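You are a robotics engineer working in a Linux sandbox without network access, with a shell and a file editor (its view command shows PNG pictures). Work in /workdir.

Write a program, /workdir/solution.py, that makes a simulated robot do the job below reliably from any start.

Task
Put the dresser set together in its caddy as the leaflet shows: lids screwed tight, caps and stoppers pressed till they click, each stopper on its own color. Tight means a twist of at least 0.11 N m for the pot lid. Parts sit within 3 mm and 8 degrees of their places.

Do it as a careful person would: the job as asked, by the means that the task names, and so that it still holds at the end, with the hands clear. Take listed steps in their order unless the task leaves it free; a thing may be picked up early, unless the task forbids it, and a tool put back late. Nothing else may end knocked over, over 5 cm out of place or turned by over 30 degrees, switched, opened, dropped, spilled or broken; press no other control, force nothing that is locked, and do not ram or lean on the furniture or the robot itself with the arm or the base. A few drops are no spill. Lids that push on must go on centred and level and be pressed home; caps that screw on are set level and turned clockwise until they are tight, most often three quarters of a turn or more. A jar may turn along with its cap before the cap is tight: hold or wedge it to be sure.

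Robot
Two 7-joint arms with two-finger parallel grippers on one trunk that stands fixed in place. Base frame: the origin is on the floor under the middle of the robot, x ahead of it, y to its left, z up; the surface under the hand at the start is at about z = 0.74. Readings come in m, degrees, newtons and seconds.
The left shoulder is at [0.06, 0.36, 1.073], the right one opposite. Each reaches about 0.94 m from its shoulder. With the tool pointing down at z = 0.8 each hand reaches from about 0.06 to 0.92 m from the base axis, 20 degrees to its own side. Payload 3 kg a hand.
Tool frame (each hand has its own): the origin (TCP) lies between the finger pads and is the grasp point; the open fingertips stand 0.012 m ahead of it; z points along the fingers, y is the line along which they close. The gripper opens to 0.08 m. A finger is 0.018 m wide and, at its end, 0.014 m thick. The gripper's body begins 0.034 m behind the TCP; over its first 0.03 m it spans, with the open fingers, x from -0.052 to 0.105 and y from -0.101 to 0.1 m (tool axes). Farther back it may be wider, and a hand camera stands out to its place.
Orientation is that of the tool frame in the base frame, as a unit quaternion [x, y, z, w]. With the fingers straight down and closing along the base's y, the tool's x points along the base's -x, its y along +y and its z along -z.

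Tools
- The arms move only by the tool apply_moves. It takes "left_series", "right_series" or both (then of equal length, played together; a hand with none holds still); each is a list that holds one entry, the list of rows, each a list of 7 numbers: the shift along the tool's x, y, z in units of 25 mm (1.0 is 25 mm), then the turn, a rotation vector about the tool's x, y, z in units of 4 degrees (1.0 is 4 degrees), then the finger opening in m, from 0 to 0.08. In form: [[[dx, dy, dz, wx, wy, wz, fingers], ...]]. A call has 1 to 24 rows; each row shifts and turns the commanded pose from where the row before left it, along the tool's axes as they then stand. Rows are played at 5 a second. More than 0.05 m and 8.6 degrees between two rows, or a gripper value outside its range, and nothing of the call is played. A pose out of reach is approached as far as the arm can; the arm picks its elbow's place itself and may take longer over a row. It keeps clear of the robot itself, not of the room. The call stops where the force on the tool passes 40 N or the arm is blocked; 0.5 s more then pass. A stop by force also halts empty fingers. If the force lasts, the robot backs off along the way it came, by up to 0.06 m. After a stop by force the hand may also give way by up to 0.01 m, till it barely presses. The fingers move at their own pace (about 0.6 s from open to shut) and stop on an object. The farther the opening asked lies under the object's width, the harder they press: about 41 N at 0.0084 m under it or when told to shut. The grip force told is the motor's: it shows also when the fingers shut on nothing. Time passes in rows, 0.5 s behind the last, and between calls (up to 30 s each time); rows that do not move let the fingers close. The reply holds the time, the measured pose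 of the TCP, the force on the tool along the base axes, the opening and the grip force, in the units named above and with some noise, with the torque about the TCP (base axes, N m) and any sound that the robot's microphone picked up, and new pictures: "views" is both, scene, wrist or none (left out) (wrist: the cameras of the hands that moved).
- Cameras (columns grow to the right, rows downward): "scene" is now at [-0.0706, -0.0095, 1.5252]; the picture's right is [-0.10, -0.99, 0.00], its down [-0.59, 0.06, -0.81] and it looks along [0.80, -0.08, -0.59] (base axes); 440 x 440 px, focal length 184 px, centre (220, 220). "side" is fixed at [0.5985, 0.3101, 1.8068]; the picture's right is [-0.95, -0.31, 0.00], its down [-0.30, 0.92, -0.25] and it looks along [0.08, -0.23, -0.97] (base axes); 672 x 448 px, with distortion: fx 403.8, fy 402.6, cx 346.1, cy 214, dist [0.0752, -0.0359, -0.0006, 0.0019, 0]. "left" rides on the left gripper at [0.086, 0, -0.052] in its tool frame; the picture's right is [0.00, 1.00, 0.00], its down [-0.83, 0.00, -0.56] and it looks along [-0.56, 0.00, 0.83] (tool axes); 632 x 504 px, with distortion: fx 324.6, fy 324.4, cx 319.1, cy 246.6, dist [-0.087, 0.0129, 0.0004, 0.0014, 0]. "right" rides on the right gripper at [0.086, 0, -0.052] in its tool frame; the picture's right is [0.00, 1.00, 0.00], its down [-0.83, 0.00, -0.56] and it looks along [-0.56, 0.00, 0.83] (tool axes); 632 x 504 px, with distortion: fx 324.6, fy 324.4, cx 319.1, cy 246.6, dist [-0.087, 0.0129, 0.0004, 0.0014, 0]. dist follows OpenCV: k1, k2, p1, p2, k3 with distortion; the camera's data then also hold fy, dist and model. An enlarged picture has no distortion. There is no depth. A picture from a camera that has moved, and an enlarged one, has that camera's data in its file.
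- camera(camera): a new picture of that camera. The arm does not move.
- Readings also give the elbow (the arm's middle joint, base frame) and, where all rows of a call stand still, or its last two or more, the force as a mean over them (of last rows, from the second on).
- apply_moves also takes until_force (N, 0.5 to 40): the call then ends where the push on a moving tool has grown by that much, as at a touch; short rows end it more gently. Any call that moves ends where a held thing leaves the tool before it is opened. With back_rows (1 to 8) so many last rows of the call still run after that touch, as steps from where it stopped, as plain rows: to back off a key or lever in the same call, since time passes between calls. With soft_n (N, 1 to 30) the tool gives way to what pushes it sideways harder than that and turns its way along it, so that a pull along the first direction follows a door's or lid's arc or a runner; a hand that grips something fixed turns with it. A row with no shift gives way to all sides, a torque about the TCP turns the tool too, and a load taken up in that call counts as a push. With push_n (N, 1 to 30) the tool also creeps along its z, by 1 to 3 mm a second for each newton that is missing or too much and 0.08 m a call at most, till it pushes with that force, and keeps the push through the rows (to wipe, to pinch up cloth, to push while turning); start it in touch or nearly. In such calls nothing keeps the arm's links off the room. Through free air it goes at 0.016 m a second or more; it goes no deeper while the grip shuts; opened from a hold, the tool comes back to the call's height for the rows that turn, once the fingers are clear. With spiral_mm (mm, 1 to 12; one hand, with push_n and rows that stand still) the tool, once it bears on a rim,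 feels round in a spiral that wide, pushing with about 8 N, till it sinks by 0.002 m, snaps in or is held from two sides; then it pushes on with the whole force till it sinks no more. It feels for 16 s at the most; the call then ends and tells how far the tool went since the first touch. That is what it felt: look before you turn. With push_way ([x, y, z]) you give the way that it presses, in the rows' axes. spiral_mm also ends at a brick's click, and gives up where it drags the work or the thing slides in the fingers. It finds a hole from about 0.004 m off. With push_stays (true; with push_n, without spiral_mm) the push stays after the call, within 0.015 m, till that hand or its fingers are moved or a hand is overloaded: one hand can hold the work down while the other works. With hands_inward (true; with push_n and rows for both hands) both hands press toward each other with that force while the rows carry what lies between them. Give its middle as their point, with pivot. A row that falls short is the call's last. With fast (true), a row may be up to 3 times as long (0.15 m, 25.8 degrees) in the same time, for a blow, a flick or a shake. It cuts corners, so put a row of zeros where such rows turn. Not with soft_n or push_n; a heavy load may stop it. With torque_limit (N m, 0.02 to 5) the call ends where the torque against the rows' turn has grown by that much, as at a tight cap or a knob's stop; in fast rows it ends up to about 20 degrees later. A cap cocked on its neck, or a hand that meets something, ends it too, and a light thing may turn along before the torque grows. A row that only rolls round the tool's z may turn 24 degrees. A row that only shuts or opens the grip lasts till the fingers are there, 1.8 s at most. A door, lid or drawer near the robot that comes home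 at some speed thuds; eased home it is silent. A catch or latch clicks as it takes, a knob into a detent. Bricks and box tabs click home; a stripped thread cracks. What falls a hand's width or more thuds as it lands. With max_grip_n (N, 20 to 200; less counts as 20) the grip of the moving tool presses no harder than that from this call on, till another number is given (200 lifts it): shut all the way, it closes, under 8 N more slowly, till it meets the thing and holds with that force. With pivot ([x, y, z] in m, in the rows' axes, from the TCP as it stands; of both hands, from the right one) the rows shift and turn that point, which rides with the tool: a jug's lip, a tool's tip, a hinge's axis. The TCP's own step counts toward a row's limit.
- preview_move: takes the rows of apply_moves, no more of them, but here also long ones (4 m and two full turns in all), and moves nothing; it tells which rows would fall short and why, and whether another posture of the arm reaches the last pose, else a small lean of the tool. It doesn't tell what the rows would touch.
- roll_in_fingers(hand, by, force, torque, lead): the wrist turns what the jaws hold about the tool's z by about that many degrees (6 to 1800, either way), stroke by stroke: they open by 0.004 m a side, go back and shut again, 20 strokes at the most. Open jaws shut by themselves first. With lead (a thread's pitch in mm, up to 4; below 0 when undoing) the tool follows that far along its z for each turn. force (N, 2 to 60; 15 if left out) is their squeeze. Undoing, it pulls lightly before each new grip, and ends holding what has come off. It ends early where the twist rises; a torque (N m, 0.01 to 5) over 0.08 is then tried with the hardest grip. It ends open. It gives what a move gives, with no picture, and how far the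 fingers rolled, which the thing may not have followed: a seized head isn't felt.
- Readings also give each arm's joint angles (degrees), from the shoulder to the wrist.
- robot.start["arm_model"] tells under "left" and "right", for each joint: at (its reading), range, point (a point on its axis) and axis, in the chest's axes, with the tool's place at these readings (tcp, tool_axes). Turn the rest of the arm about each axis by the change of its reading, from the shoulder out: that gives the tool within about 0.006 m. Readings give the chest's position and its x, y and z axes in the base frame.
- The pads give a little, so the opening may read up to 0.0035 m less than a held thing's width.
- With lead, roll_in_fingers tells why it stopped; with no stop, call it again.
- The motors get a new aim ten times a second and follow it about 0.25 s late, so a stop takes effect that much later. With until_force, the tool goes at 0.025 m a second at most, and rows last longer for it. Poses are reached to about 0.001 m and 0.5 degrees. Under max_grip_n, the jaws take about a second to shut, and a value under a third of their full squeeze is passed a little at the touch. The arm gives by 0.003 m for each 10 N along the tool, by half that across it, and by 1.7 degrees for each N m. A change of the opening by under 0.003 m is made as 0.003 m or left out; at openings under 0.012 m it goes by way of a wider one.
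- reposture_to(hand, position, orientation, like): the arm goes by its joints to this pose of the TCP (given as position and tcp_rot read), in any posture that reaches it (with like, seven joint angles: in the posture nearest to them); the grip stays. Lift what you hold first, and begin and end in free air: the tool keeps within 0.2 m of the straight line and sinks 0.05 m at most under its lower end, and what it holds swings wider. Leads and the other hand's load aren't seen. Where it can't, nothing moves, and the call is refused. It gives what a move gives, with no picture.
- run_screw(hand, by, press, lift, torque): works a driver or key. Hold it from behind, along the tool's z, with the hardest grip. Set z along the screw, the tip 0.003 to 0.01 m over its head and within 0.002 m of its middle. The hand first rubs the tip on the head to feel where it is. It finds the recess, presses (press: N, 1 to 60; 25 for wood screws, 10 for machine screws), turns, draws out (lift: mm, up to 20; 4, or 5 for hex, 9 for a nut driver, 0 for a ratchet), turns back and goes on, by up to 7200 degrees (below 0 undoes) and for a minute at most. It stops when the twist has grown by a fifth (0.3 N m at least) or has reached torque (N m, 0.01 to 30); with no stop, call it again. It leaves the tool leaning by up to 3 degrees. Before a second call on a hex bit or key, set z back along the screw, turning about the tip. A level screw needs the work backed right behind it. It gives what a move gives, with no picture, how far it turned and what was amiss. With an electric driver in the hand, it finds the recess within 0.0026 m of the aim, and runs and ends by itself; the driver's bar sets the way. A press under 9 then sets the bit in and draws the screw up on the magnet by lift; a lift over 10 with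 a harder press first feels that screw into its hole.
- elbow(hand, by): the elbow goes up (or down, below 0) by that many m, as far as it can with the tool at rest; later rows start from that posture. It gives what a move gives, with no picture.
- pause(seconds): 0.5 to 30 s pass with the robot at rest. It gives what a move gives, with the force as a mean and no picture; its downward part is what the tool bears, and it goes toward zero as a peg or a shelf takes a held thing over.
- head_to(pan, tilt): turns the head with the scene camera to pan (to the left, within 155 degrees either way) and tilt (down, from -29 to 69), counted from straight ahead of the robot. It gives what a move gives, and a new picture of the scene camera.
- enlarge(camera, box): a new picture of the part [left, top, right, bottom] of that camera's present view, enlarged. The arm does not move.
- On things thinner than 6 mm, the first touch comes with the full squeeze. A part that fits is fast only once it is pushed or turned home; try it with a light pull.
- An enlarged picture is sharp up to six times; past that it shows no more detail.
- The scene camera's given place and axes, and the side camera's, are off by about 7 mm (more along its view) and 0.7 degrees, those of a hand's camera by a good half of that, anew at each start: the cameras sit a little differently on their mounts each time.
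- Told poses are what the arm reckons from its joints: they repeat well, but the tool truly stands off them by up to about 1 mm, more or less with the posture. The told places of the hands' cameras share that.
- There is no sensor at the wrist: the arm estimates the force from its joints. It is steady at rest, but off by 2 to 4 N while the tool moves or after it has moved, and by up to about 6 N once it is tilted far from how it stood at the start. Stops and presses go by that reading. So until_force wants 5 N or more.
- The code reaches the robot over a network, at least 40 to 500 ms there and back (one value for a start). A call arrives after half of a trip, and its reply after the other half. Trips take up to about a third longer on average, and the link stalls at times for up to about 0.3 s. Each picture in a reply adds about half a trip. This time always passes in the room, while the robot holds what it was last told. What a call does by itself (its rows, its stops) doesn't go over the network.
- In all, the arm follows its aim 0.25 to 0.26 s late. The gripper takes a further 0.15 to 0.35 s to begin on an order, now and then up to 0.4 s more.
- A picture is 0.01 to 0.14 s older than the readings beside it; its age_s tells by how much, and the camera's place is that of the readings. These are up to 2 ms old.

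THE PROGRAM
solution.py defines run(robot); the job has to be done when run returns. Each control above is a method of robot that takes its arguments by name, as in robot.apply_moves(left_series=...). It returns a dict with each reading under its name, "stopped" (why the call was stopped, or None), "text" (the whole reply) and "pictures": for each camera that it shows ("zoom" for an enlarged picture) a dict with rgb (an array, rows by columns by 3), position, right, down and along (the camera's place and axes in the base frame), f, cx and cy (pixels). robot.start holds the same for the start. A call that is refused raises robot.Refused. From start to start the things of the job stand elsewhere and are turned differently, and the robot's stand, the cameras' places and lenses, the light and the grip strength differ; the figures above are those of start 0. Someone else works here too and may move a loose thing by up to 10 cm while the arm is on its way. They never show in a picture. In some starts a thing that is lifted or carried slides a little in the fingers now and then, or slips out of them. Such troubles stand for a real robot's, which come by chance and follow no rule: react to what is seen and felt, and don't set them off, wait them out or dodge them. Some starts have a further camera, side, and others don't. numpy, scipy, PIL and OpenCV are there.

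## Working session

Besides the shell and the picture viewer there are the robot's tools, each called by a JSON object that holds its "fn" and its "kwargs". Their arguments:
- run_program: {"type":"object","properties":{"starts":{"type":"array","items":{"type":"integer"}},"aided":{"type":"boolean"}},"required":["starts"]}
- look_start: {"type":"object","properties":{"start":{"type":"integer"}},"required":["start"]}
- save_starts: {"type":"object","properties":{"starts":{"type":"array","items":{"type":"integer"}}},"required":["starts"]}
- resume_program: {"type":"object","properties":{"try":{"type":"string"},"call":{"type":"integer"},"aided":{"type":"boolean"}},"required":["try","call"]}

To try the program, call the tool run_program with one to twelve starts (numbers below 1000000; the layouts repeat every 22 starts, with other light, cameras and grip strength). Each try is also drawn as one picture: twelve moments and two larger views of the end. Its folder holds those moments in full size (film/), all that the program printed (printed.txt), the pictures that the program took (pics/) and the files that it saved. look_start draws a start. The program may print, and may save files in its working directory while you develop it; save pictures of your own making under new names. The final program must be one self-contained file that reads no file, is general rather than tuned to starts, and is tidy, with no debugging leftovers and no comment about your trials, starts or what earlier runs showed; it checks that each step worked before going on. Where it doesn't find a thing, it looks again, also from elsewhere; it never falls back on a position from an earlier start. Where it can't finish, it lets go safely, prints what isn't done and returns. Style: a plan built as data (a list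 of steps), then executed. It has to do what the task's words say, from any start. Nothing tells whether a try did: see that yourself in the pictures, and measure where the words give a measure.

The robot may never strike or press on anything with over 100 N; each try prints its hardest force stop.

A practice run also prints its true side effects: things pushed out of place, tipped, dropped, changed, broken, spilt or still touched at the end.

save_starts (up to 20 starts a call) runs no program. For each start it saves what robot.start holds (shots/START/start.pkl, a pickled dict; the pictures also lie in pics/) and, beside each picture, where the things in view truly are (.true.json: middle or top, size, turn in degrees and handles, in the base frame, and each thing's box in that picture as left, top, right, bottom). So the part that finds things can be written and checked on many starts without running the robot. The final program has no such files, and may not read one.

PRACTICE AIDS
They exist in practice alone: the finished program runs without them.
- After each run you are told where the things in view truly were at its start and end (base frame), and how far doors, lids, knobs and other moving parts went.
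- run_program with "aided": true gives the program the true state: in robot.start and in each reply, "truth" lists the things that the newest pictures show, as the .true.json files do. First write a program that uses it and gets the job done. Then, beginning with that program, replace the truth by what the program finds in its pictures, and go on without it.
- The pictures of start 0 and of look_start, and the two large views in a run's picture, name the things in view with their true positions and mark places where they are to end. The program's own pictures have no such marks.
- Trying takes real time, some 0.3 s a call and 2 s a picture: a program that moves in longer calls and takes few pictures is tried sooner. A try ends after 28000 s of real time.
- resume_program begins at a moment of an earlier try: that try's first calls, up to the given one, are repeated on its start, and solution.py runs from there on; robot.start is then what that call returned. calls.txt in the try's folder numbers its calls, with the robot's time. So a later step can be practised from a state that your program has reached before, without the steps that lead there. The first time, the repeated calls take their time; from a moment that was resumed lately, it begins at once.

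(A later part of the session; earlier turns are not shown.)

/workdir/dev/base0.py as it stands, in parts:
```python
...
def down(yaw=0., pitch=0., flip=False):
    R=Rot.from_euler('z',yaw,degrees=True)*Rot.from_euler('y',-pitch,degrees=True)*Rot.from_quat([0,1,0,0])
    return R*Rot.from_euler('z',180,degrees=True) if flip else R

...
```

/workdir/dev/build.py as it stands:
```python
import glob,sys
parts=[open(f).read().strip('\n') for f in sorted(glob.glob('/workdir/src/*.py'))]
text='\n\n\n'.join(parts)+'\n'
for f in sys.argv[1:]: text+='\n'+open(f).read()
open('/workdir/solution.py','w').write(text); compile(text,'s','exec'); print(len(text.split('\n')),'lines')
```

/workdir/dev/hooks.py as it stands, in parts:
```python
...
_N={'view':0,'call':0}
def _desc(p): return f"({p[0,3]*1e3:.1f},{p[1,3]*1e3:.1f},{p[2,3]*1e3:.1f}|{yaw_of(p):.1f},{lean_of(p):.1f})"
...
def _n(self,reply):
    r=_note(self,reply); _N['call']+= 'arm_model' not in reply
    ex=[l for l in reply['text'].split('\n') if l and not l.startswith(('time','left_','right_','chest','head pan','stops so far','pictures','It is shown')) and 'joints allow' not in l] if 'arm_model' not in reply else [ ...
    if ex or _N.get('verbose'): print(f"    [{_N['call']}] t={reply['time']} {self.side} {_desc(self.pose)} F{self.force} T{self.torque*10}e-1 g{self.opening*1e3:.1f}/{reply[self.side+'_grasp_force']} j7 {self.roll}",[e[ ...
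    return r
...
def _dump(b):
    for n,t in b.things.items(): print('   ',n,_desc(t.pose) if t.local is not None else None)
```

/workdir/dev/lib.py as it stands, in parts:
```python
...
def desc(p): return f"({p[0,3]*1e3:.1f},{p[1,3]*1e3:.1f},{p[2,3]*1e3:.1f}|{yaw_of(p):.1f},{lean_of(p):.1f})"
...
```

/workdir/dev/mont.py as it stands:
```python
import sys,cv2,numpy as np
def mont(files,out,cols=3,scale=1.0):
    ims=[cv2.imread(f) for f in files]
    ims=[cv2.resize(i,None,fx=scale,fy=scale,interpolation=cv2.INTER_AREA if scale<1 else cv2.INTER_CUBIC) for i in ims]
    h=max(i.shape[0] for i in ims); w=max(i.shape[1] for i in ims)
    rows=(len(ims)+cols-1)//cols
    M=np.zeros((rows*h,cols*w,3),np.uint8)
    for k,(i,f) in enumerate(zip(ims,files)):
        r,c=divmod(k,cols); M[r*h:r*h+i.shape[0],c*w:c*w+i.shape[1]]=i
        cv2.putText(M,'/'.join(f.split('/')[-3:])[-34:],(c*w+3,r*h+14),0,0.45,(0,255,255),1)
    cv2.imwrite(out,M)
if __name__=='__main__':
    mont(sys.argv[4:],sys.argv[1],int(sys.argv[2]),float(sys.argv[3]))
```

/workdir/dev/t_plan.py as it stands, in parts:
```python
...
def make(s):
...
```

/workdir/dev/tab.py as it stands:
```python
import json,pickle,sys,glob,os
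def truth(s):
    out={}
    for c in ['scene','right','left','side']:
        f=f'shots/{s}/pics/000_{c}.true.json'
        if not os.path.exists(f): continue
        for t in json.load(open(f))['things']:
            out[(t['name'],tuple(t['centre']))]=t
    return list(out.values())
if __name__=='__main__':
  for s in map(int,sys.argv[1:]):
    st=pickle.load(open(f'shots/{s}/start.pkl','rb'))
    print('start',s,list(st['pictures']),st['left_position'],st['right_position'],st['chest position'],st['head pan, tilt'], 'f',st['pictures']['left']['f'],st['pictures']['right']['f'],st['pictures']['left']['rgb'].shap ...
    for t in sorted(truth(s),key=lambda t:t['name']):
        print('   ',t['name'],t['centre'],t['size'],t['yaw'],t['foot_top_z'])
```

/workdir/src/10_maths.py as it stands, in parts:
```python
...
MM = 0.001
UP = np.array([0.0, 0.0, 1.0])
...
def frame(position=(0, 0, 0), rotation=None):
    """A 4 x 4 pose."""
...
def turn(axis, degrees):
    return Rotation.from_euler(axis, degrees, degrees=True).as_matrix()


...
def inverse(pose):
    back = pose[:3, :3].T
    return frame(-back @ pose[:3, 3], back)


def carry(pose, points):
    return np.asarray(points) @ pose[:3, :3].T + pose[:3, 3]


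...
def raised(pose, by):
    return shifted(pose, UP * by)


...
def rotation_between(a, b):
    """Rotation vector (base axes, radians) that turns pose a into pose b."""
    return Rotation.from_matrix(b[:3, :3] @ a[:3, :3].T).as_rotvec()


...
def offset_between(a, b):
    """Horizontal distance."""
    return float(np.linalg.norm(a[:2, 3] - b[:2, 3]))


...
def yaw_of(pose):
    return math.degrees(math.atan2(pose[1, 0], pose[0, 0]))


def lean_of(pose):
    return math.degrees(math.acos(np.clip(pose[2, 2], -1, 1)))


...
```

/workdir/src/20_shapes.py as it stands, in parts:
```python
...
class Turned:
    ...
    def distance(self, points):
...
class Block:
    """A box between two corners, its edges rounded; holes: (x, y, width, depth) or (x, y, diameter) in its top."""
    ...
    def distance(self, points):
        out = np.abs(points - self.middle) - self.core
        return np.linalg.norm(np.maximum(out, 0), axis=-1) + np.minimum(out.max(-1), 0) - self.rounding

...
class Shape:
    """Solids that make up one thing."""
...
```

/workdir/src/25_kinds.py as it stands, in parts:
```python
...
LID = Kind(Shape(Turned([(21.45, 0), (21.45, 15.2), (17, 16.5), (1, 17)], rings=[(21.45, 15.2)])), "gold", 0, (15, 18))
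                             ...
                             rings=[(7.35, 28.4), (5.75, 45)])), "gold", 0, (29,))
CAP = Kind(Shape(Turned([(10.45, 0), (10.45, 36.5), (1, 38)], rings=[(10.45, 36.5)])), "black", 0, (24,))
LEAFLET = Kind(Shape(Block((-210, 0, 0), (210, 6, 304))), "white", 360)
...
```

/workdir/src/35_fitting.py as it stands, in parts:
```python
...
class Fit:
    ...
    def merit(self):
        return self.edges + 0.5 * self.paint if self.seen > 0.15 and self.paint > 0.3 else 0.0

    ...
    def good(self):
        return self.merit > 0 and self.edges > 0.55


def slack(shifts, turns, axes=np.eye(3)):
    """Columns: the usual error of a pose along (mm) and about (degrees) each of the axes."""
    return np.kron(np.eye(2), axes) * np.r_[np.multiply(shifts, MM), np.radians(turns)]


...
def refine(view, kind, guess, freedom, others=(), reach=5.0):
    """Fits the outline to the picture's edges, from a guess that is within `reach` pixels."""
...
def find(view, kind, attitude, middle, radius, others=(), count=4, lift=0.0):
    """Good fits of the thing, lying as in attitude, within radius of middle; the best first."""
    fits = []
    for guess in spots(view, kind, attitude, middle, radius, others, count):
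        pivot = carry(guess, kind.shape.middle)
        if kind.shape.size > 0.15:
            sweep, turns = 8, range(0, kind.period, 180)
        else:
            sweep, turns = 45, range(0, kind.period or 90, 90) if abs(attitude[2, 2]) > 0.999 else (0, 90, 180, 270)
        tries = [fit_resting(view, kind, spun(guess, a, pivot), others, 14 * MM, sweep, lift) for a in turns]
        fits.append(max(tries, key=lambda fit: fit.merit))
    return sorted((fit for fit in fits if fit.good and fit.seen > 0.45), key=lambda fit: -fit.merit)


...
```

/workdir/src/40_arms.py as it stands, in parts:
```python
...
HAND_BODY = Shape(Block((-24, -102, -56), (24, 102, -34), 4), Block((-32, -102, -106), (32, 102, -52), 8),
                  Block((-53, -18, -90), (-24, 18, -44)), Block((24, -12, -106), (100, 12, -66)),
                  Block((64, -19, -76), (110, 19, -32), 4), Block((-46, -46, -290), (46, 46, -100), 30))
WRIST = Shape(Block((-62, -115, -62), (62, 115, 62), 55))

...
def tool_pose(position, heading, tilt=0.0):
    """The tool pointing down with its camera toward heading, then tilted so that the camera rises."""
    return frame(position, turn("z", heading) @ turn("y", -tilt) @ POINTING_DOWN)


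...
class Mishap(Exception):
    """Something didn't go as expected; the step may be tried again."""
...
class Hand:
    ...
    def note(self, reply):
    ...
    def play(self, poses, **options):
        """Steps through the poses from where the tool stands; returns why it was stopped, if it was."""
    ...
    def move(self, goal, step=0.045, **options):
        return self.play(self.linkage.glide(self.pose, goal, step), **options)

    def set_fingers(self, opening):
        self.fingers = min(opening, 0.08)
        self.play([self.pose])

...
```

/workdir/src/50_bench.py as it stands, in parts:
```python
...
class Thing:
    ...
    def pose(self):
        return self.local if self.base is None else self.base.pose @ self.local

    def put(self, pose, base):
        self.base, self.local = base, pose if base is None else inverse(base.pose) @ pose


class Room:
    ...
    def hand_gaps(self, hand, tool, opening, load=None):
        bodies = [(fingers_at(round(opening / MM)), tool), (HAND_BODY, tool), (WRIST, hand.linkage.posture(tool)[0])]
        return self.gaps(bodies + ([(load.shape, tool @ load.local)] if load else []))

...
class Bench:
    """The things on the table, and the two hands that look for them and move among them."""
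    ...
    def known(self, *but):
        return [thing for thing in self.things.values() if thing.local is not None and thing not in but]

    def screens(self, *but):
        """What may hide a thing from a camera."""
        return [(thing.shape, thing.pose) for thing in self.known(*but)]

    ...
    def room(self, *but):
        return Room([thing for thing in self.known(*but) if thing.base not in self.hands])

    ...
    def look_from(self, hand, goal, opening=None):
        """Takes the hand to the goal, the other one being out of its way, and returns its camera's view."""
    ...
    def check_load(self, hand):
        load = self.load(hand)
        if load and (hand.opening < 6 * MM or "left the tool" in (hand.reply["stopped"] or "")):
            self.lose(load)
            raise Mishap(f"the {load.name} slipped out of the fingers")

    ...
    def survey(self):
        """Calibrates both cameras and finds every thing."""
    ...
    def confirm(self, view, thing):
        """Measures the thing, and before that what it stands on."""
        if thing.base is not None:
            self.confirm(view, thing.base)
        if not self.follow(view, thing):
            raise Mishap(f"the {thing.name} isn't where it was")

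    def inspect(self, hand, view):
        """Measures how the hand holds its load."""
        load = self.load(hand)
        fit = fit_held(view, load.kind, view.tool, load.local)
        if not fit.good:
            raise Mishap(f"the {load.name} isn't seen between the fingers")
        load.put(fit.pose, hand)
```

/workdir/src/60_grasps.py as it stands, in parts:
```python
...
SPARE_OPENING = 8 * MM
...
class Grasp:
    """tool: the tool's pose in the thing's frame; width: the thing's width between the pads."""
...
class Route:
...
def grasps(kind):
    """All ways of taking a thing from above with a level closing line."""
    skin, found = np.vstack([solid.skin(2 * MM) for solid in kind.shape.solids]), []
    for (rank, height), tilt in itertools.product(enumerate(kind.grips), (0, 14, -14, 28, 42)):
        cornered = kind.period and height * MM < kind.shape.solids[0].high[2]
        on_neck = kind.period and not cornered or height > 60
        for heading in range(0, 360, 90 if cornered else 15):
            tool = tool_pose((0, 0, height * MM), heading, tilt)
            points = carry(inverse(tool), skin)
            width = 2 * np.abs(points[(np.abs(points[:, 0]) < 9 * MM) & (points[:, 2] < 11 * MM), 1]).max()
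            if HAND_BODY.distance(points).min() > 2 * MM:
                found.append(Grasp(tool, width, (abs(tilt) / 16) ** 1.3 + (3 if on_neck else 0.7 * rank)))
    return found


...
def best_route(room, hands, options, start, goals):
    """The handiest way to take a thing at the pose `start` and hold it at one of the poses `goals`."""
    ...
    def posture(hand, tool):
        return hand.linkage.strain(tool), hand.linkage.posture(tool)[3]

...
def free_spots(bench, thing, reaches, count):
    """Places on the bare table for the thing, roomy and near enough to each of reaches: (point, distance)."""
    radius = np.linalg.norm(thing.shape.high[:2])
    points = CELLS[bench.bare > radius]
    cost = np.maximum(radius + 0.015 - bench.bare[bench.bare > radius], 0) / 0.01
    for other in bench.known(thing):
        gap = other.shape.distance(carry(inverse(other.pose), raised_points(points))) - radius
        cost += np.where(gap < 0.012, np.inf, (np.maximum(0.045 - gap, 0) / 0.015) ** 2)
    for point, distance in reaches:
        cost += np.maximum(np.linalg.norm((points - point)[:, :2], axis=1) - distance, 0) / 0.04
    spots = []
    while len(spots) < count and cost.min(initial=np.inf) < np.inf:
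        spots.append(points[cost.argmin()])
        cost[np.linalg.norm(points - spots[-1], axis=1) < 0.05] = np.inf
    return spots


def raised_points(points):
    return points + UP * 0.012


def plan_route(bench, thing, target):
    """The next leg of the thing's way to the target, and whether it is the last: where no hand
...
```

```bash
cd /workdir && sed -i 's/"black", 0, (24,))/"black", 0, (29,))/' src/25_kinds.py && python - <<'E'
__name__='x'
exec(open('/workdir/dev/t_plan.py').read())
for s,n in ((7,'left lid'),(3,'left lid'),(21,'right lid')):
    b=make(s); t=b.things[n]; h=b.hands[1]; room=b.room(t); names=[x.name for x in b.known(t)]+['table']
    print(desc(t.pose),desc(b.things['leaflet'].pose),offset_between(t.pose,frame(h.linkage.shoulder)))
    for g in grasps(t.kind):
        tool=t.pose@g.tool; _,sp,bend,roll=h.linkage.posture(tool)
        if sp>0:
            gp=room.hand_gaps(h,tool,.051)
            print('  ',f'h{g.tool[2,3]*1e3:.0f} tilt{180-lean_of(tool):.0f} yaw{yaw_of(tool):.0f} spare{sp*1e3:.1f} bend{bend:.0f} roll{roll:.0f}',{names[i]:round(gp[i]*1e3,1) for i in np.flatnonzero(gp<.015)})
E
python dev/mont.py view/a.png 1 1.2 view/plan0.png view/plan12.png
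```

```text
(933.0,-249.0,740.0|-62.0,0.0) (938.0,55.0,740.0|-94.0,29.0) 0.879783330208069
   h15 tilt42 yaw-17 spare0.2 bend27 roll-119 {'leaflet': np.float64(-0.2), 'left lipstick': np.float64(-7.4), 'right lipstick': np.float64(-4.9), 'table': np.float64(0.8)}
   h15 tilt42 yaw-2 spare4.9 bend14 roll-146 {'left lipstick': np.float64(-14.2), 'left cap': np.float64(14.6), 'right lipstick': np.float64(-16.2), 'table': np.float64(0.8)}
   h15 tilt42 yaw13 spare6.3 bend12 roll-203 {'left lipstick': np.float64(10.1), 'left cap': np.float64(-5.7), 'right lipstick': np.float64(-8.0), 'right cap': np.float64(2.6), 'table': np.float64(0.8)}
   h15 tilt42 yaw28 spare0.9 bend23 roll122 {'left cap': np.float64(0.7), 'right lipstick': np.float64(-2.6), 'right cap': np.float64(13.9), 'table': np.float64(0.8)}
   h18 tilt42 yaw-17 spare0.6 bend26 roll-118 {'leaflet': np.float64(1.6), 'left lipstick': np.float64(-4.2), 'right lipstick': np.float64(-3.3), 'table': np.float64(3.8)}
   h18 tilt42 yaw-2 spare5.6 bend14 roll-145 {'left lipstick': np.float64(-11.9), 'right lipstick': np.float64(-14.5), 'table': np.float64(3.8)}
   h18 tilt42 yaw13 spare7.2 bend11 roll-203 {'left lipstick': np.float64(12.3), 'left cap': np.float64(-2.9), 'right lipstick': np.float64(-6.0), 'right cap': np.float64(5.4), 'table': np.float64(3.8)}
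   h18 tilt42 yaw28 spare1.4 bend23 roll121 {'left cap': np.float64(4.3), 'right lipstick': np.float64(-1.3), 'table': np.float64(3.8)}
(917.0,-236.0,740.0|-88.0,0.0) (979.0,43.0,740.0|-97.0,29.0) 0.8658630661438332
   h15 tilt28 yaw-13 spare1.5 bend36 roll-146 {'caddy': np.float64(1.4), 'table': np.float64(1.1)}
   h15 tilt28 yaw2 spare5.7 bend29 roll-169 {'caddy': np.float64(-8.6), 'right lid': np.float64(13.1), 'table': np.float64(1.1)}
   h15 tilt28 yaw17 spare5.3 bend30 roll-195 {'caddy': np.float64(2.7), 'right lid': np.float64(12.6), 'table': np.float64(1.1)}
   h15 tilt28 yaw32 spare0.4 bend38 roll-217 {'caddy': np.float64(14.8), 'right lid': np.float64(12.7), 'table': np.float64(1.1)}
   h15 tilt42 yaw-28 spare4.4 bend33 roll-101 {'caddy': np.float64(-5.7), 'left lipstick': np.float64(8.3), 'right lid': np.float64(9.3), 'table': np.float64(0.8)}
   h15 tilt42 yaw-13 spare8.6 bend19 roll-110 {'caddy': np.float64(-8.9), 'left lipstick': np.float64(-10.3), 'right lid': np.float64(12.2), 'right lipstick': np.float64(4.1), 'table': np.float64(0.8)}
   h15 tilt42 yaw2 spare11.3 bend10 roll-134 {'caddy': np.float64(-10.0), 'left lipstick': np.float64(-18.8), 'right lid': np.float64(-1.0), 'right lipstick': np.float64(-14.8), 'blue stopper': np.float64(3.3), 'table': np.float64(0.8)}
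   h15 tilt42 yaw17 spare9.1 bend12 roll125 {'caddy': np.float64(3.2), 'left lipstick': np.float64(-17.5), 'right lid': np.float64(-2.6), 'right lipstick': np.float64(-5.3), 'blue stopper': np.float64(6.1), 'table': np.float64(0.8)}
   h15 tilt42 yaw32 spare8.5 bend21 roll108 {'caddy': np.float64(10.0), 'left lipstick': np.float64(-5.4), 'right lid': np.float64(-2.7), 'right lipstick': np.float64(-8.5), 'table': np.float64(0.8)}
   h15 tilt42 yaw47 spare2.8 bend35 roll100 {'right lid': np.float64(-1.6), 'right lipstick': np.float64(-2.5), 'table': np.float64(0.8)}
   h18 tilt28 yaw-13 spare2.2 bend36 roll-145 {'caddy': np.float64(3.1), 'table': np.float64(4.1)}
   h18 tilt28 yaw2 spare6.5 bend29 roll-169 {'caddy': np.float64(-6.0), 'table': np.float64(4.1)}
   h18 tilt28 yaw17 spare6.1 bend30 roll-196 {'caddy': np.float64(5.4), 'table': np.float64(4.1)}
   h18 tilt28 yaw32 spare1.0 bend38 roll-218 {'table': np.float64(4.1)}
   h18 tilt42 yaw-28 spare5.1 bend32 roll-101 {'caddy': np.float64(-3.7), 'left lipstick': np.float64(10.6), 'right lid': np.float64(12.3), 'table': np.float64(3.8)}
   h18 tilt42 yaw-13 spare9.3 bend19 roll-110 {'caddy': np.float64(-6.6), 'left lipstick': np.float64(-7.5), 'right lid': np.float64(14.4), 'right lipstick': np.float64(6.2), 'table': np.float64(3.8)}
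   h18 tilt42 yaw2 spare12.0 bend10 roll-133 {'caddy': np.float64(-7.8), 'left lipstick': np.float64(-16.1), 'right lid': np.float64(0.3), 'right lipstick': np.float64(-12.4), 'blue stopper': np.float64(6.0), 'table': np.float64(3.8)}
   h18 tilt42 yaw17 spare9.8 bend12 roll125 {'caddy': np.float64(6.1), 'left lipstick': np.float64(-14.9), 'right lid': np.float64(-0.6), 'right lipstick': np.float64(-2.7), 'blue stopper': np.float64(8.9), 'table': np.float64(3.8)}
   h18 tilt42 yaw32 spare9.3 bend21 roll108 {'caddy': np.float64(11.8), 'left lipstick': np.float64(-2.7), 'right lid': np.float64(-0.6), 'right lipstick': np.float64(-5.6), 'table': np.float64(3.8)}
   h18 tilt42 yaw47 spare3.4 bend35 roll100 {'right lid': np.float64(0.4), 'right lipstick': np.float64(0.4), 'table': np.float64(3.8)}
(916.0,-265.0,740.0|-85.0,0.0) (993.0,115.0,740.0|-106.0,29.0) 0.8610787884973128
   h15 tilt28 yaw-25 spare0.7 bend41 roll-132 {'table': np.float64(1.1)}
   h15 tilt28 yaw-10 spare7.9 bend30 roll-151 {'table': np.float64(1.1)}
   h15 tilt28 yaw5 spare10.8 bend26 roll-177 {'table': np.float64(1.1)}
   h15 tilt28 yaw20 spare8.7 bend29 roll-204 {'table': np.float64(1.1)}
   h15 tilt28 yaw35 spare2.2 bend38 roll135 {'table': np.float64(1.1)}
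   h15 tilt42 yaw-40 spare0.3 bend44 roll-96 {'left lid': np.float64(4.9), 'table': np.float64(0.8)}
   h15 tilt42 yaw-25 spare10.1 bend27 roll-101 {'left lid': np.float64(10.7), 'left lipstick': np.float64(12.1), 'blue stopper': np.float64(13.9), 'table': np.float64(0.8)}
   h15 tilt42 yaw-10 spare8.8 bend16 roll-107 {'left lipstick': np.float64(6.5), 'right lipstick': np.float64(-4.6), 'table': np.float64(0.8)}
   h15 tilt42 yaw5 spare20.2 bend6 roll-152 {'left lid': np.float64(9.3), 'left lipstick': np.float64(-0.6), 'left cap': np.float64(13.5), 'right lipstick': np.float64(-13.4), 'green stopper': np.float64(2.7), 'blue stopper': np.float64(-9.0), 'table': np.float64(0.8)}
   h15 tilt42 yaw20 spare7.7 bend15 roll109 {'left lid': np.float64(9.1), 'left lipstick': np.float64(4.8), 'right lipstick': np.float64(5.1), 'blue stopper': np.float64(6.6), 'table': np.float64(0.8)}
   h15 tilt42 yaw35 spare10.8 bend24 roll102 {'right lipstick': np.float64(-3.8), 'table': np.float64(0.8)}
   h15 tilt42 yaw50 spare2.6 bend40 roll97 {'right lipstick': np.float64(9.5), 'table': np.float64(0.8)}
   h18 tilt28 yaw-25 spare1.3 bend40 roll-132 {'table': np.float64(4.1)}
   h18 tilt28 yaw-10 spare8.6 bend30 roll-151 {'table': np.float64(4.1)}
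   h18 tilt28 yaw5 spare11.6 bend26 roll-177 {'table': np.float64(4.1)}
   h18 tilt28 yaw20 spare9.5 bend29 roll-204 {'table': np.float64(4.1)}
   h18 tilt28 yaw35 spare2.9 bend38 roll134 {'table': np.float64(4.1)}
   h18 tilt42 yaw-40 spare0.7 bend43 roll-96 {'left lid': np.float64(6.9), 'table': np.float64(3.8)}
   h18 tilt42 yaw-25 spare10.8 bend27 roll-101 {'left lid': np.float64(11.8), 'left lipstick': np.float64(14.3), 'table': np.float64(3.8)}
   h18 tilt42 yaw-10 spare9.6 bend16 roll-107 {'left lipstick': np.float64(8.8), 'right lipstick': np.float64(-2.0), 'table': np.float64(3.8)}
   h18 tilt42 yaw5 spare20.9 bend6 roll-152 {'left lid': np.float64(12.3), 'left lipstick': np.float64(1.6), 'right lipstick': np.float64(-10.7), 'green stopper': np.float64(4.9), 'blue stopper': np.float64(-6.0), 'table': np.float64(3.8)}
   h18 tilt42 yaw20 spare8.4 bend15 roll109 {'left lid': np.float64(12.1), 'left lipstick': np.float64(7.1), 'right lipstick': np.float64(7.4), 'blue stopper': np.float64(9.5), 'table': np.float64(3.8)}
   h18 tilt42 yaw35 spare11.6 bend24 roll102 {'right lipstick': np.float64(-0.9), 'table': np.float64(3.8)}
   h18 tilt42 yaw50 spare3.3 bend39 roll96 {'right lipstick': np.float64(12.0), 'table': np.float64(3.8)}
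```

View /workdir/view/a.png

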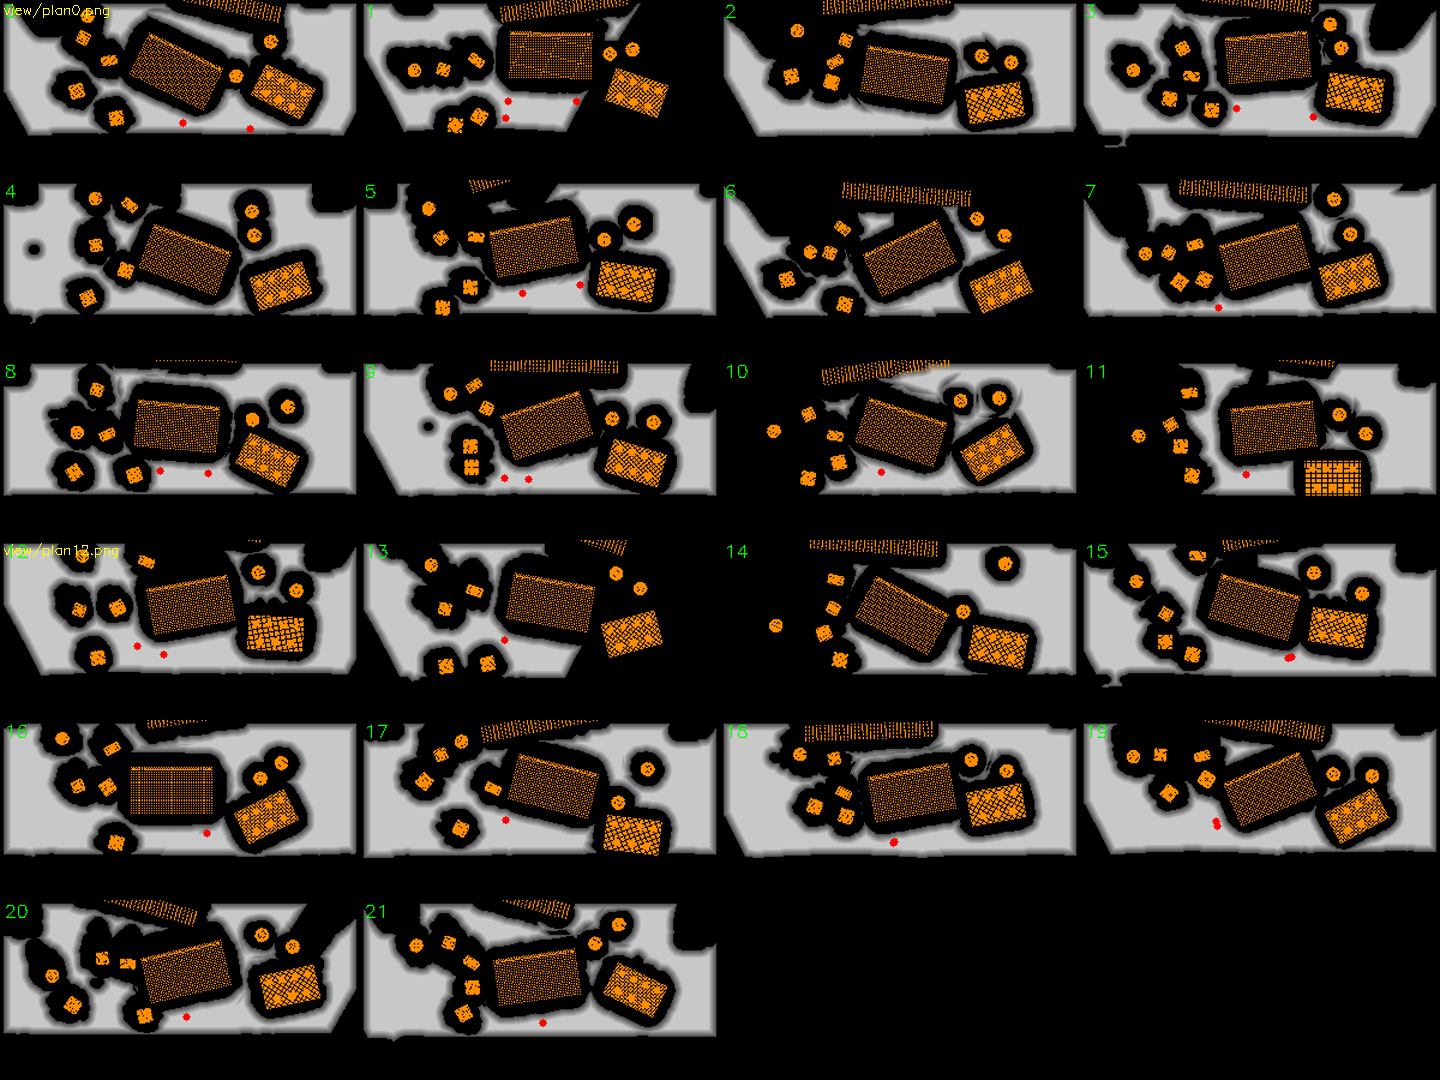

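```bash
cd /workdir && python - <<'E'
s=open('src/60_grasps.py').read()
a=s.index('    for (rank, height), tilt'); b=s.index('    return found')
s=s[:a]+'''    leans = ((0, 0), (14, 0), (-14, 0), (26, 0), (35, 0), (44, 0), (35, 5), (44, 5))
    for (rank, height), (tilt, short) in itertools.product(enumerate(kind.grips), leans):
        on_body = height * MM < kind.shape.solids[0].high[2] + 3 * MM
        for heading in range(0, 360, 90 if kind.period and on_body else 15):
            tool = tool_pose(turn("z", heading) @ (-short, 0, height) * MM, heading, tilt)
            points = carry(inverse(tool), skin)
            width = 2 * np.abs(points[(np.abs(points[:, 0]) < 9 * MM) & (points[:, 2] < 11 * MM), 1]).max()
            if HAND_BODY.distance(points).min() > 2 * MM:
                found.append(Grasp(tool, width, (abs(tilt) / 16) ** 1.3 + 0.6 * short + (0.7 * rank if on_body else 3)))
'''+s[b:]
s=s.replace('''carry(inverse(other.pose), raised_points(points))''','carry(inverse(other.pose), points + 0.012 * UP)')
s=s.replace('''def raised_points(points):
    return points + UP * 0.012


''','')
open('src/60_grasps.py','w').write(s)
s=open('src/40_arms.py').read()
s=s.replace("WRIST = Shape(Block((-62, -115, -62), (62, 115, 62), 55))","WRIST = Shape(Block((-57, -115, -57), (57, 115, 57), 52))")
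open('src/40_arms.py','w').write(s)

s=open('dev/hooks.py').read()
s=s.replace("_N={","_LOG=open('log.txt','w',buffering=1); say=print\ndef log(*a): say(*a,file=_LOG)\n_N={").replace("print(","log(").replace("say=log","say=print")
s+='''
_follow=Bench.follow
def _f(self,view,thing,*a,**k):
    p=thing.pose; r=_follow(self,view,thing,*a,**k); f=_N.get('fit')
    log(f"      follow {thing.name} {r} d={(thing.pose-p)[:3,3]*1e3} -> {_desc(thing.pose)} seen {f.seen:.2f} edges {f.edges:.2f} paint {f.paint:.2f}"); return r
Bench.follow=_f
_fr=fit_resting
def fit_resting(*a,**k):
    _N['fit']=_fr(*a,**k); return _N['fit']
_fh=fit_held
def fit_held(view,kind,tool,grip,*a,**k):
    f=_fh(view,kind,tool,grip,*a,**k); g=inverse(tool)@f.pose
    log(f"      held d={(carry(g,kind.shape.middle)-carry(grip,kind.shape.middle))*1e3} rot={np.degrees(rotation_between(grip,g))} -> {_desc(f.pose)} seen {f.seen:.2f} edges {f.edges:.2f} paint {f.paint:.2f}"); return f
_pr=plan_route
def plan_route(bench,thing,target):
    r,last=_pr(bench,thing,target)
    log(f"  ROUTE {thing.name} {r.hand.side} cost {r.cost:.1f} h {r.grasp.tool[2,3]*1e3:.0f} w {r.grasp.width*1e3:.1f} pick {_desc(thing.pose@r.grasp.tool)} place {_desc(r.goal@r.grasp.tool)} last {last}"); return r,last
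'''
open('dev/hooks.py','w').write(s)
E
cat > src/70_handling.py <<'E'
# ----------------------------------------------------------------- handling


class Handler:
    """Takes things, carries them and sets them down."""

    def __init__(self, bench):
        self.bench = bench

    def take(self, thing, route):
        """Looks at the thing from just above it and grips it."""
        bench, hand, grasp = self.bench, route.hand, route.grasp
        view = bench.look_from(hand, raised(thing.pose @ grasp.tool, 0.07), grasp.width + SPARE_OPENING)
        bench.confirm(view, thing)
        goal = thing.pose @ grasp.tool
        hand.move(raised(goal, 0.045))
        if hand.move(goal, step=0.005, until_force=8):
            raise Mishap(f"the fingers met something on their way to the {thing.name}")
        hand.set_fingers(0.0)
        if not grasp.width - 5 * MM < hand.opening < grasp.width + 2 * MM:
            raise Mishap(f"the fingers didn't close on the {thing.name}")
        thing.put(thing.pose, hand)
        thing.local[1, 3] = 0

    def hover(self, thing, goal, base, depth):
        """Brings a held thing to just over its place, and lines the two up by sight."""
        bench, hand = self.bench, thing.base
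        place = goal if base is None else inverse(base.pose) @ goal

        def target():
            return place if base is None else base.pose @ place

        def measure(view):
            bench.inspect(hand, view)
            if base is not None:
                bench.confirm(view, base)

        measure(bench.look_from(hand, raised(target(), depth + 0.025) @ inverse(thing.local)))
        for _ in range(5):
            hand.move(raised(target(), depth + 0.005) @ inverse(thing.local), step=0.005)
            bench.check_load(hand)
            measure(hand.view())
            if offset_between(thing.pose, target()) < (2 if base is None else 0.45) * MM:
                break
        return target()

    def lower(self, thing, target):
        """Lowers a held thing till it touches; returns how far above the target it is then."""
        hand = thing.base
        hand.move(raised(target, -3 * MM) @ inverse(thing.local), step=0.002, until_force=6)
        return thing.pose[2, 3] - target[2, 3]

    def release(self, thing, pose, base):
        hand = thing.base
        hand.set_fingers(hand.opening + SPARE_OPENING)
        thing.put(pose, base)
        hand.move(raised(hand.pose, 0.06), step=0.015)

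    def bring(self, thing, base, place, depth):
        """Carries the thing, by way of the table if need be, and lowers it onto its place on base."""
        for _ in range(3):
            route, last = plan_route(self.bench, thing, base.pose @ place)
            self.take(thing, route)
            target = self.hover(thing, route.goal, base if last else None, depth if last else 0)
            short = self.lower(thing, target)
            if last:
                return target, short
            self.release(thing, target, None)
E
cat > dev/x1.py <<'E'
def run(robot):
    b=Bench(robot); H=Handler(b); T=b.things
    b.survey(); _dump(b); _N['verbose']=True
    def still(h,n=2,**k): h.play([h.pose]*n,**k)
    def seat(name,base,place,depth):
        log('=====',name); t=T[name]
        tg,short=H.bring(t,T[base],frame(np.multiply(place,MM)),depth*MM); h=t.base
        log('  LOWERED short',round(short*1e3,2),'xy',(t.pose-tg)[:2,3]*1e3); still(h,3)
        return t,h,tg
    def free(t,h,tg,base):
        z=t.pose[2,3]; H.release(t,raised(tg,z-tg[2,3]),T[base]); v=h.view()
        f=refine(v,t.kind,t.pose,slack((.5,.5,3),(0,0,2)),b.screens(t),8.); log('  AFTER',_desc(inverse(T[base].pose)@f.pose),round(f.edges,2))
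    try:
        t,h,tg=seat('left pot','caddy',(-92,-36,8),15); free(t,h,tg,'caddy')
        t.local[2,3]=round(t.local[2,3],4)
        t,h,tg=seat('left lid','left pot',(0,0,29),11); free(t,h,tg,'left pot')
        r=best_route(b.room(t),b.hands,[g for g in grasps(LID) if g.cost==0],t.pose,[t.pose]); H.take(t,r); h=r.hand
        log('--- screwing by rows')
        still(h,5,push_n=5)
        for k in range(10):
            if abs(h.roll+h.linkage.sense*48+45)>150: break
            p=h.pose; 
            if h.play([p@frame((0,0,0),turn('z',a)) for a in (12,24,36,48,48,48)],push_n=5,torque_limit=0.2): break
        log('--- roll')
        h.note(robot.roll_in_fingers(hand=h.side,by=720,force=30,torque=0.2,lead=3))
        h.fingers=h.opening; still(h,2); z=t.pose[2,3]; free(t,h,raised(tg,0),'left pot')
        t,h,tg=seat('pink bottle','caddy',(-85,33,8),15); free(t,h,tg,'caddy')
        t,h,tg=seat('pink stopper','pink bottle',(0,0,58),13)
        for n in (10,15,20,25,30):
            still(h,8,push_n=n,push_way=[float(x) for x in -h.pose[2,:3]])
            if 'snap' in h.reply['text'] or 'click' in h.reply['text']: break
        still(h,3); h.move(raised(h.pose,.002)); still(h,3); b.inspect(h,h.view()); free(t,h,tg,'pink bottle')
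        t,h,tg=seat('left lipstick','caddy',(-22,-36,8),15); free(t,h,tg,'caddy')
        t,h,tg=seat('left cap','left lipstick',(0,0,26),33)
        still(h,10,push_n=30,push_way=[float(x) for x in -h.pose[2,:3]])
        still(h,3); h.move(raised(h.pose,.002)); still(h,3); b.inspect(h,h.view()); free(t,h,tg,'left lipstick')
    except Mishap: pass
E
python dev/build.py dev/hooks.py dev/x1.py
```

```text
1362 lines
```

{"fn": "run_program", "kwargs": {"starts": [6], "aided": true}}

```text
start 6: the program ran to its end; ended at 112 s after 40 calls; force stops 0; side effects: ds lid0 is still touched; picture: runs/008_start6/film.png
truly, at the start (base frame, m): dresser caddy middle [0.737, -0.034, 0.764], turned -65.0 degrees; scent bottle middle [0.755, 0.232, 0.775], turned -111.0 degrees; scent bottle middle [0.758, 0.297, 0.775], turned -94.0 degrees; scent bottle middle [0.837, 0.189, 0.775], turned -127.0 degrees; cream pot middle [0.583, 0.182, 0.76], turned -104.0 degrees; open lipstick middle [0.642, -0.267, 0.773], turned -66.0 degrees; cream pot middle [0.666, 0.375, 0.76], turned -76.0 degrees; open lipstick middle [0.659, -0.307, 0.773], turned -66.0 degrees; bottle stopper middle [0.633, -0.397, 0.765], turned -66.0 degrees; bottle stopper middle [0.593, -0.306, 0.765], turned -66.0 degrees; bottle stopper middle [0.613, -0.351, 0.765], turned -66.0 degrees; pot lid middle [0.869, -0.259, 0.748], turned -113.0 degrees; lipstick cap middle [0.677, -0.348, 0.763], turned -66.0 degrees; pot lid middle [0.812, -0.352, 0.748], turned -101.0 degrees; lipstick cap middle [0.695, -0.388, 0.763], turned -66.0 degrees; stopper board middle [0.641, -0.339, 0.748], turned -66.0 degrees
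truly, at the end (base frame, m): dresser caddy middle [0.737, -0.034, 0.764], turned -65.0 degrees; scent bottle middle [0.755, 0.232, 0.775], turned -111.0 degrees; scent bottle middle [0.758, 0.297, 0.775], turned -94.0 degrees; scent bottle middle [0.837, 0.189, 0.775], turned -127.0 degrees; cream pot middle [0.583, 0.182, 0.76], turned -104.0 degrees; open lipstick middle [0.642, -0.267, 0.773], turned -66.0 degrees; cream pot middle [0.665, 0.033, 0.768], turned -65.0 degrees; open lipstick middle [0.659, -0.307, 0.773], turned -66.0 degrees; bottle stopper middle [0.633, -0.397, 0.765], turned -66.0 degrees; bottle stopper middle [0.593, -0.306, 0.765], turned -66.0 degrees; bottle stopper middle [0.613, -0.351, 0.765], turned -66.0 degrees; pot lid middle [0.664, 0.033, 0.822], turned -13.0 degrees; lipstick cap middle [0.677, -0.348, 0.763], turned -66.0 degrees; pot lid middle [0.812, -0.352, 0.748], turned -101.0 degrees; lipstick cap middle [0.695, -0.388, 0.763], turned -66.0 degrees; dresser set leaflet middle [1.033, -0.029, 0.873], turned -92.0 degrees
```

```bash
cd /workdir && sed -n '/=====/,$p' runs/008_start6/log.txt | cut -c1-260; python dev/mont.py view/a.png 3 0.8 $(ls runs/008_start6/v*.png | tail -9)
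```

```text
===== left pot
  ROUTE left pot left cost 5.0 h 28 w 44.0 pick (666.6,374.3,768.0|-167.8,180.0) place (665.5,33.6,776.0|-155.0,180.0) last True
    [21] t=71.5 left (666.6,376.1,838.7|-167.9,179.7) F[-0.1  0.8  0.3] T[-0.2  0.3  0. ]e-1 g52.0/0.1 j7 28.2 []
    view 15 left call 21 t=71.5 tool (666.6,376.1,838.7|-167.9,179.8)
      follow left pot True d=[-0.22  0.57  0.  ] -> (666.3,374.8,740.0|14.0,0.0) seen 1.00 edges 0.88 paint 0.71
    [22] t=73.2 left (667.1,373.9,813.3|-166.1,179.7) F[1.7 0.5 0.7] T[-0.2  2.3  1.6]e-1 g52.0/0.0 j7 31.2 []
    [23] t=75.8 left (665.3,374.6,767.7|-166.0,179.7) F[-0.8  0.4  0.6] T[-0.1 -1.8  0.6]e-1 g52.0/0.0 j7 32.4 []
    [24] t=77.3 left (665.3,374.7,767.8|-166.0,179.8) F[-0.9  0.3  0.6] T[ 0.6 -1.8  0.6]e-1 g43.7/24.8 j7 32.4 []
    [25] t=80.9 left (665.6,33.3,816.2|-155.2,179.6) F[ 1.5  0.8 -2. ] T[-2.5  3.9 -1. ]e-1 g43.7/25.3 j7 69.4 []
    view 16 left call 25 t=80.9 tool (665.6,33.3,816.2|-155.2,179.6)
      held d=[ 0.17  0.02 -0.06] rot=[-0.05  0.3   0.06] -> (666.4,33.5,788.5|24.7,0.2) seen 0.88 edges 0.92 paint 0.53
      follow caddy True d=[ 0.25 -0.04 -0.13] -> (737.3,-34.6,739.9|-65.0,0.0) seen 0.47 edges 1.00 paint 0.73
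    [26] t=82.7 left (665.9,33.5,795.3|-154.8,179.7) F[0.2 0.2 0. ] T[-1.9  0.4  2. ]e-1 g43.7/24.3 j7 69.8 []
    [27] t=83.5 left (665.9,33.7,795.5|-154.8,179.7) F[ 0.3  0.2 -0.3] T[-2.   0.5  2. ]e-1 g43.7/25.3 j7 69.8 []
    view 17 left call 27 t=83.5 tool (665.9,33.7,795.5|-154.8,179.8)
      held d=[-0.18 -0.03  0.08] rot=[-0.02 -0.01  0.02] -> (666.7,34.0,767.7|25.1,0.4) seen 0.88 edges 0.94 paint 0.78
      follow caddy True d=[ 0.1  -0.1   0.22] -> (737.4,-34.7,740.1|-65.0,0.0) seen 0.39 edges 0.99 paint 0.68
    [28] t=84.7 left (664.4,32.9,796.1|-154.8,179.5) F[ 1.   0.4 -0.3] T[-2.7  0.6  0.3]e-1 g43.7/25.1 j7 70.5 []
    [29] t=85.5 left (664.4,33.4,795.9|-154.8,179.5) F[ 1.3  0.6 -0.6] T[-2.7  1.  -0.4]e-1 g43.7/25.0 j7 70.5 []
    view 18 left call 29 t=85.5 tool (664.4,33.4,795.9|-154.8,179.5)
      held d=[ 0.03  0.   -0.03] rot=[ 0.02 -0.06  0.  ] -> (665.5,33.9,768.1|25.1,0.4) seen 0.88 edges 0.94 paint 0.70
      follow caddy True d=[-0.36  0.14 -0.27] -> (737.1,-34.5,739.8|-65.0,0.0) seen 0.39 edges 0.96 paint 0.67
    [30] t=89.0 left (664.5,33.3,775.9|-154.8,179.5) F[-0.1 -0.3  0.8] T[-0.8 -0.3  1.7]e-1 g43.7/25.1 j7 70.5 ["stopped in row 12 (left hand): the force on the tool changed by as much as was asked; the commanded pose now lies on the row's line, as far along a
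  LOWERED short 0.29 xy [ 0.   -0.06]
    [31] t=90.2 left (664.5,33.4,775.9|-154.8,179.6) F[ 0.  -0.3  0.6] T[-1.1 -0.3  1.7]e-1 g43.7/24.7 j7 70.5 []
    [32] t=91.7 left (664.5,33.4,775.9|-154.8,179.5) F[ 0.1 -0.1  0.5] T[-1.  -0.6  1.7]e-1 g51.7/0.0 j7 70.5 []
    [33] t=93.1 left (664.8,33.8,835.9|-154.8,179.5) F[0.4 1.1 0.5] T[-2.1  2.2 -0.7]e-1 g51.7/0.1 j7 68.9 []
    [34] t=93.9 left (664.9,33.6,835.8|-154.8,179.6) F[0.2 0.8 0.5] T[-1.9  2.  -0.7]e-1 g51.7/0.1 j7 68.9 []
    view 19 left call 34 t=93.9 tool (664.9,33.6,835.8|-154.8,179.5)
  AFTER (-91.9,-35.6,7.6|89.9,0.0) 0.87
===== left lid
  ROUTE left lid right cost 3.7 h 18 w 42.9 pick (869.1,-260.1,758.0|-165.0,166.0) place (665.6,33.7,795.1|-65.0,166.0) last True
    [35] t=99.0 left (398.8,502.6,1003.3|-179.9,179.7) F[0.7 0.8 0.2] T[-2.2 -0.1 -0.5]e-1 g51.7/0.0 j7 -26.8 []
    [36] t=103.1 right (869.1,-259.5,828.5|-165.1,166.0) F[-0.1  0.6  0. ] T[ 0.6 -0.2  1.2]e-1 g51.0/0.0 j7 3.0 []
    view 20 right call 36 t=103.1 tool (869.1,-259.5,828.5|-165.1,166.0)
      follow left lid True d=[0.39 1.25 0.  ] -> (869.5,-258.9,740.0|0.0,0.0) seen 1.00 edges 0.91 paint 0.93
    [37] t=104.0 right (870.0,-258.5,804.3|-165.1,166.0) F[ 0.  -0.4  0.8] T[1.5 1.  0.4]e-1 g51.0/0.0 j7 2.8 []
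    [38] t=106.6 right (869.7,-259.0,757.1|-165.0,166.1) F[0.6 1.  1.4] T[-0.1  1.5  1.5]e-1 g51.0/0.2 j7 2.4 []
    [39] t=108.3 right (869.5,-258.8,756.6|-165.0,166.1) F[0.5 1.1 1.2] T[0.  0.9 1.6]e-1 g42.0/25.2 j7 2.4 []
    [40] t=112.3 right (663.9,32.7,829.7|-65.0,166.0) F[-0.3  0.5  0.4] T[ 0.1 -1.1  1.2]e-1 g42.0/24.9 j7 -67.6 []
    view 21 right call 40 t=112.3 tool (663.9,32.7,829.7|-65.0,166.0)
      held d=[ 0.24 -0.02 -0.99] rot=[-0.01 -1.85  0.  ] -> (664.1,32.6,814.0|100.0,2.0) seen 0.74 edges 0.96 paint 0.64
      follow caddy True d=[0.41 0.16 0.15] -> (737.5,-34.4,740.0|-65.1,0.0) seen 0.31 edges 0.98 paint 0.77
      follow left pot False d=[0. 0. 0.] -> (666.0,33.9,748.3|24.9,0.0) seen 0.83 edges 0.90 paint 0.11
  MISHAP [40] the left pot isn't where it was
```

View /workdir/view/a.png

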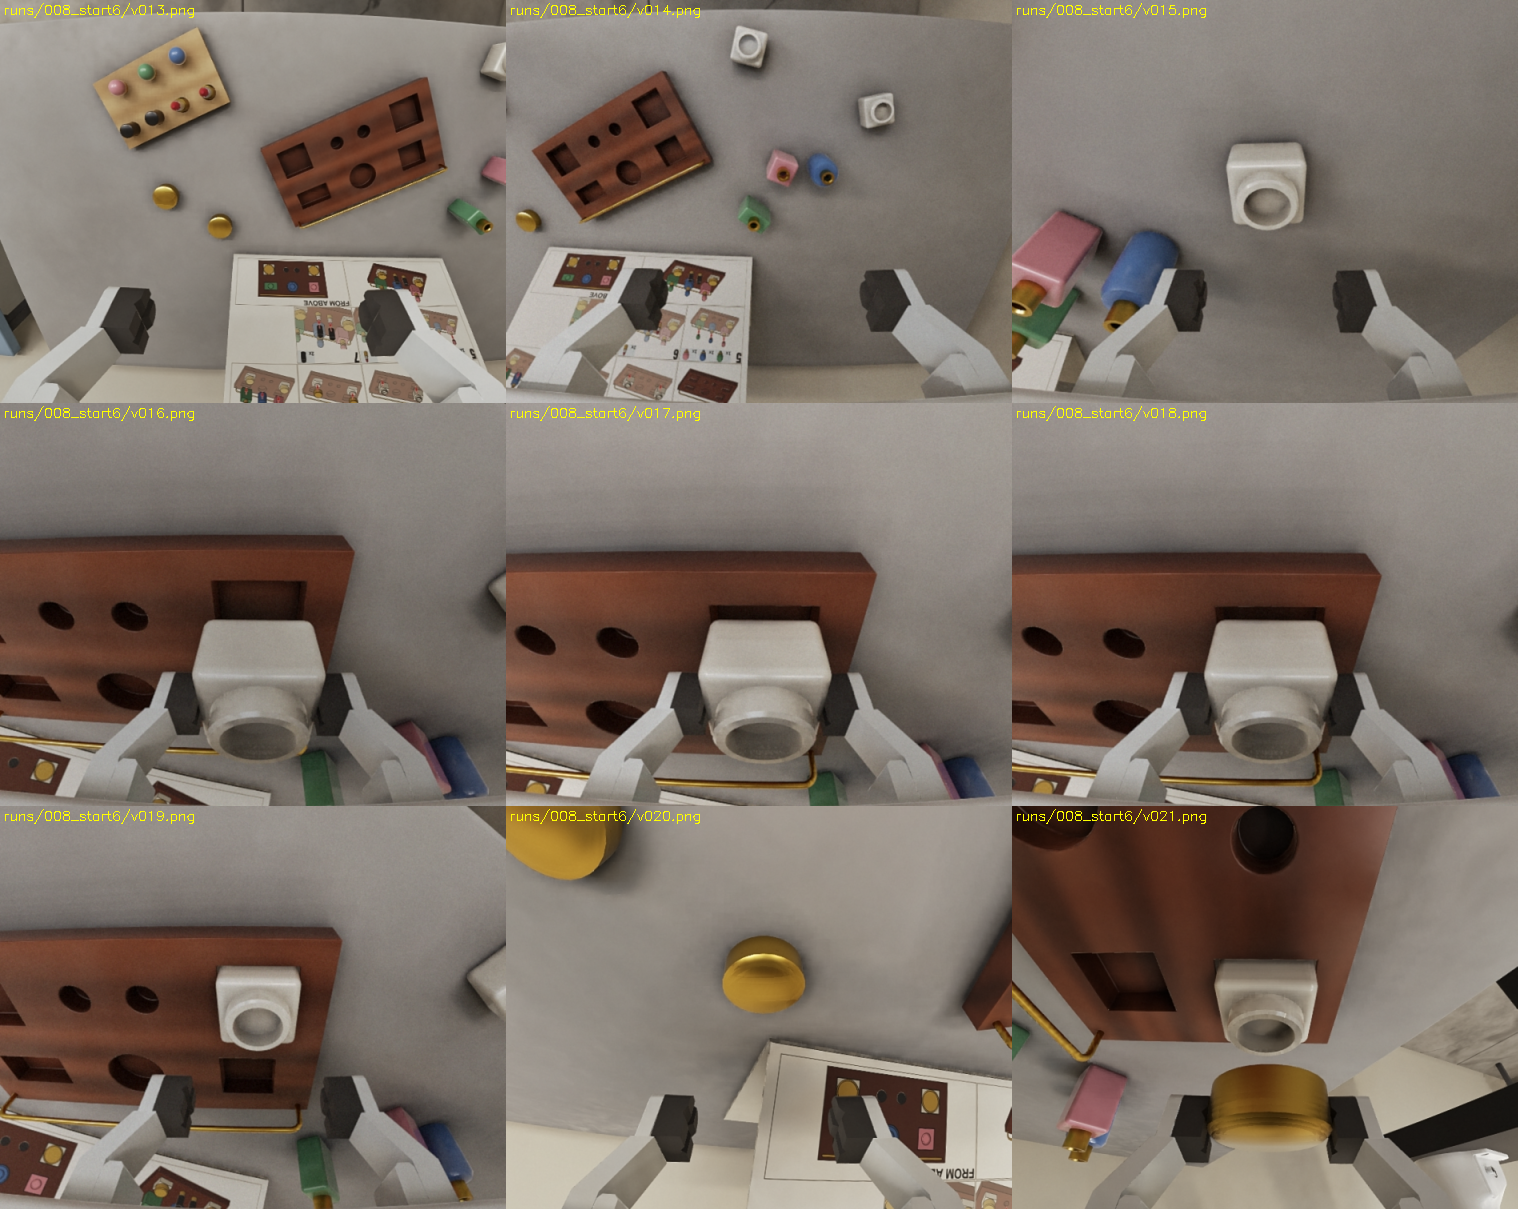

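```bash
cd /workdir && python - <<'E'
s=open('src/35_fitting.py').read()
s=s.replace("return self.edges + 0.5 * self.paint if self.seen > 0.15 and self.paint > 0.3 else 0.0","return self.edges + 0.5 * self.paint if self.seen > 0.12 else 0.0")
s=s.replace("return self.merit > 0 and self.edges > 0.55","return self.merit > 0 and self.edges > 0.6")
s=s.replace("(fit for fit in fits if fit.good and fit.seen > 0.45)","(fit for fit in fits if fit.good and fit.seen > 0.45 and fit.paint > 0.25)")
open('src/35_fitting.py','w').write(s)
s=open('dev/hooks.py').read()
s=s.replace('[e[:260] for e in ex]','[e.replace("the force on the tool changed by as much as was asked; the commanded pose now lies on the row\'s line, as far along as the tool got","UF")[:330] for e in ex]')
open('dev/hooks.py','w').write(s)
E
python dev/build.py dev/hooks.py dev/x1.py
```

```text
1362 lines
```

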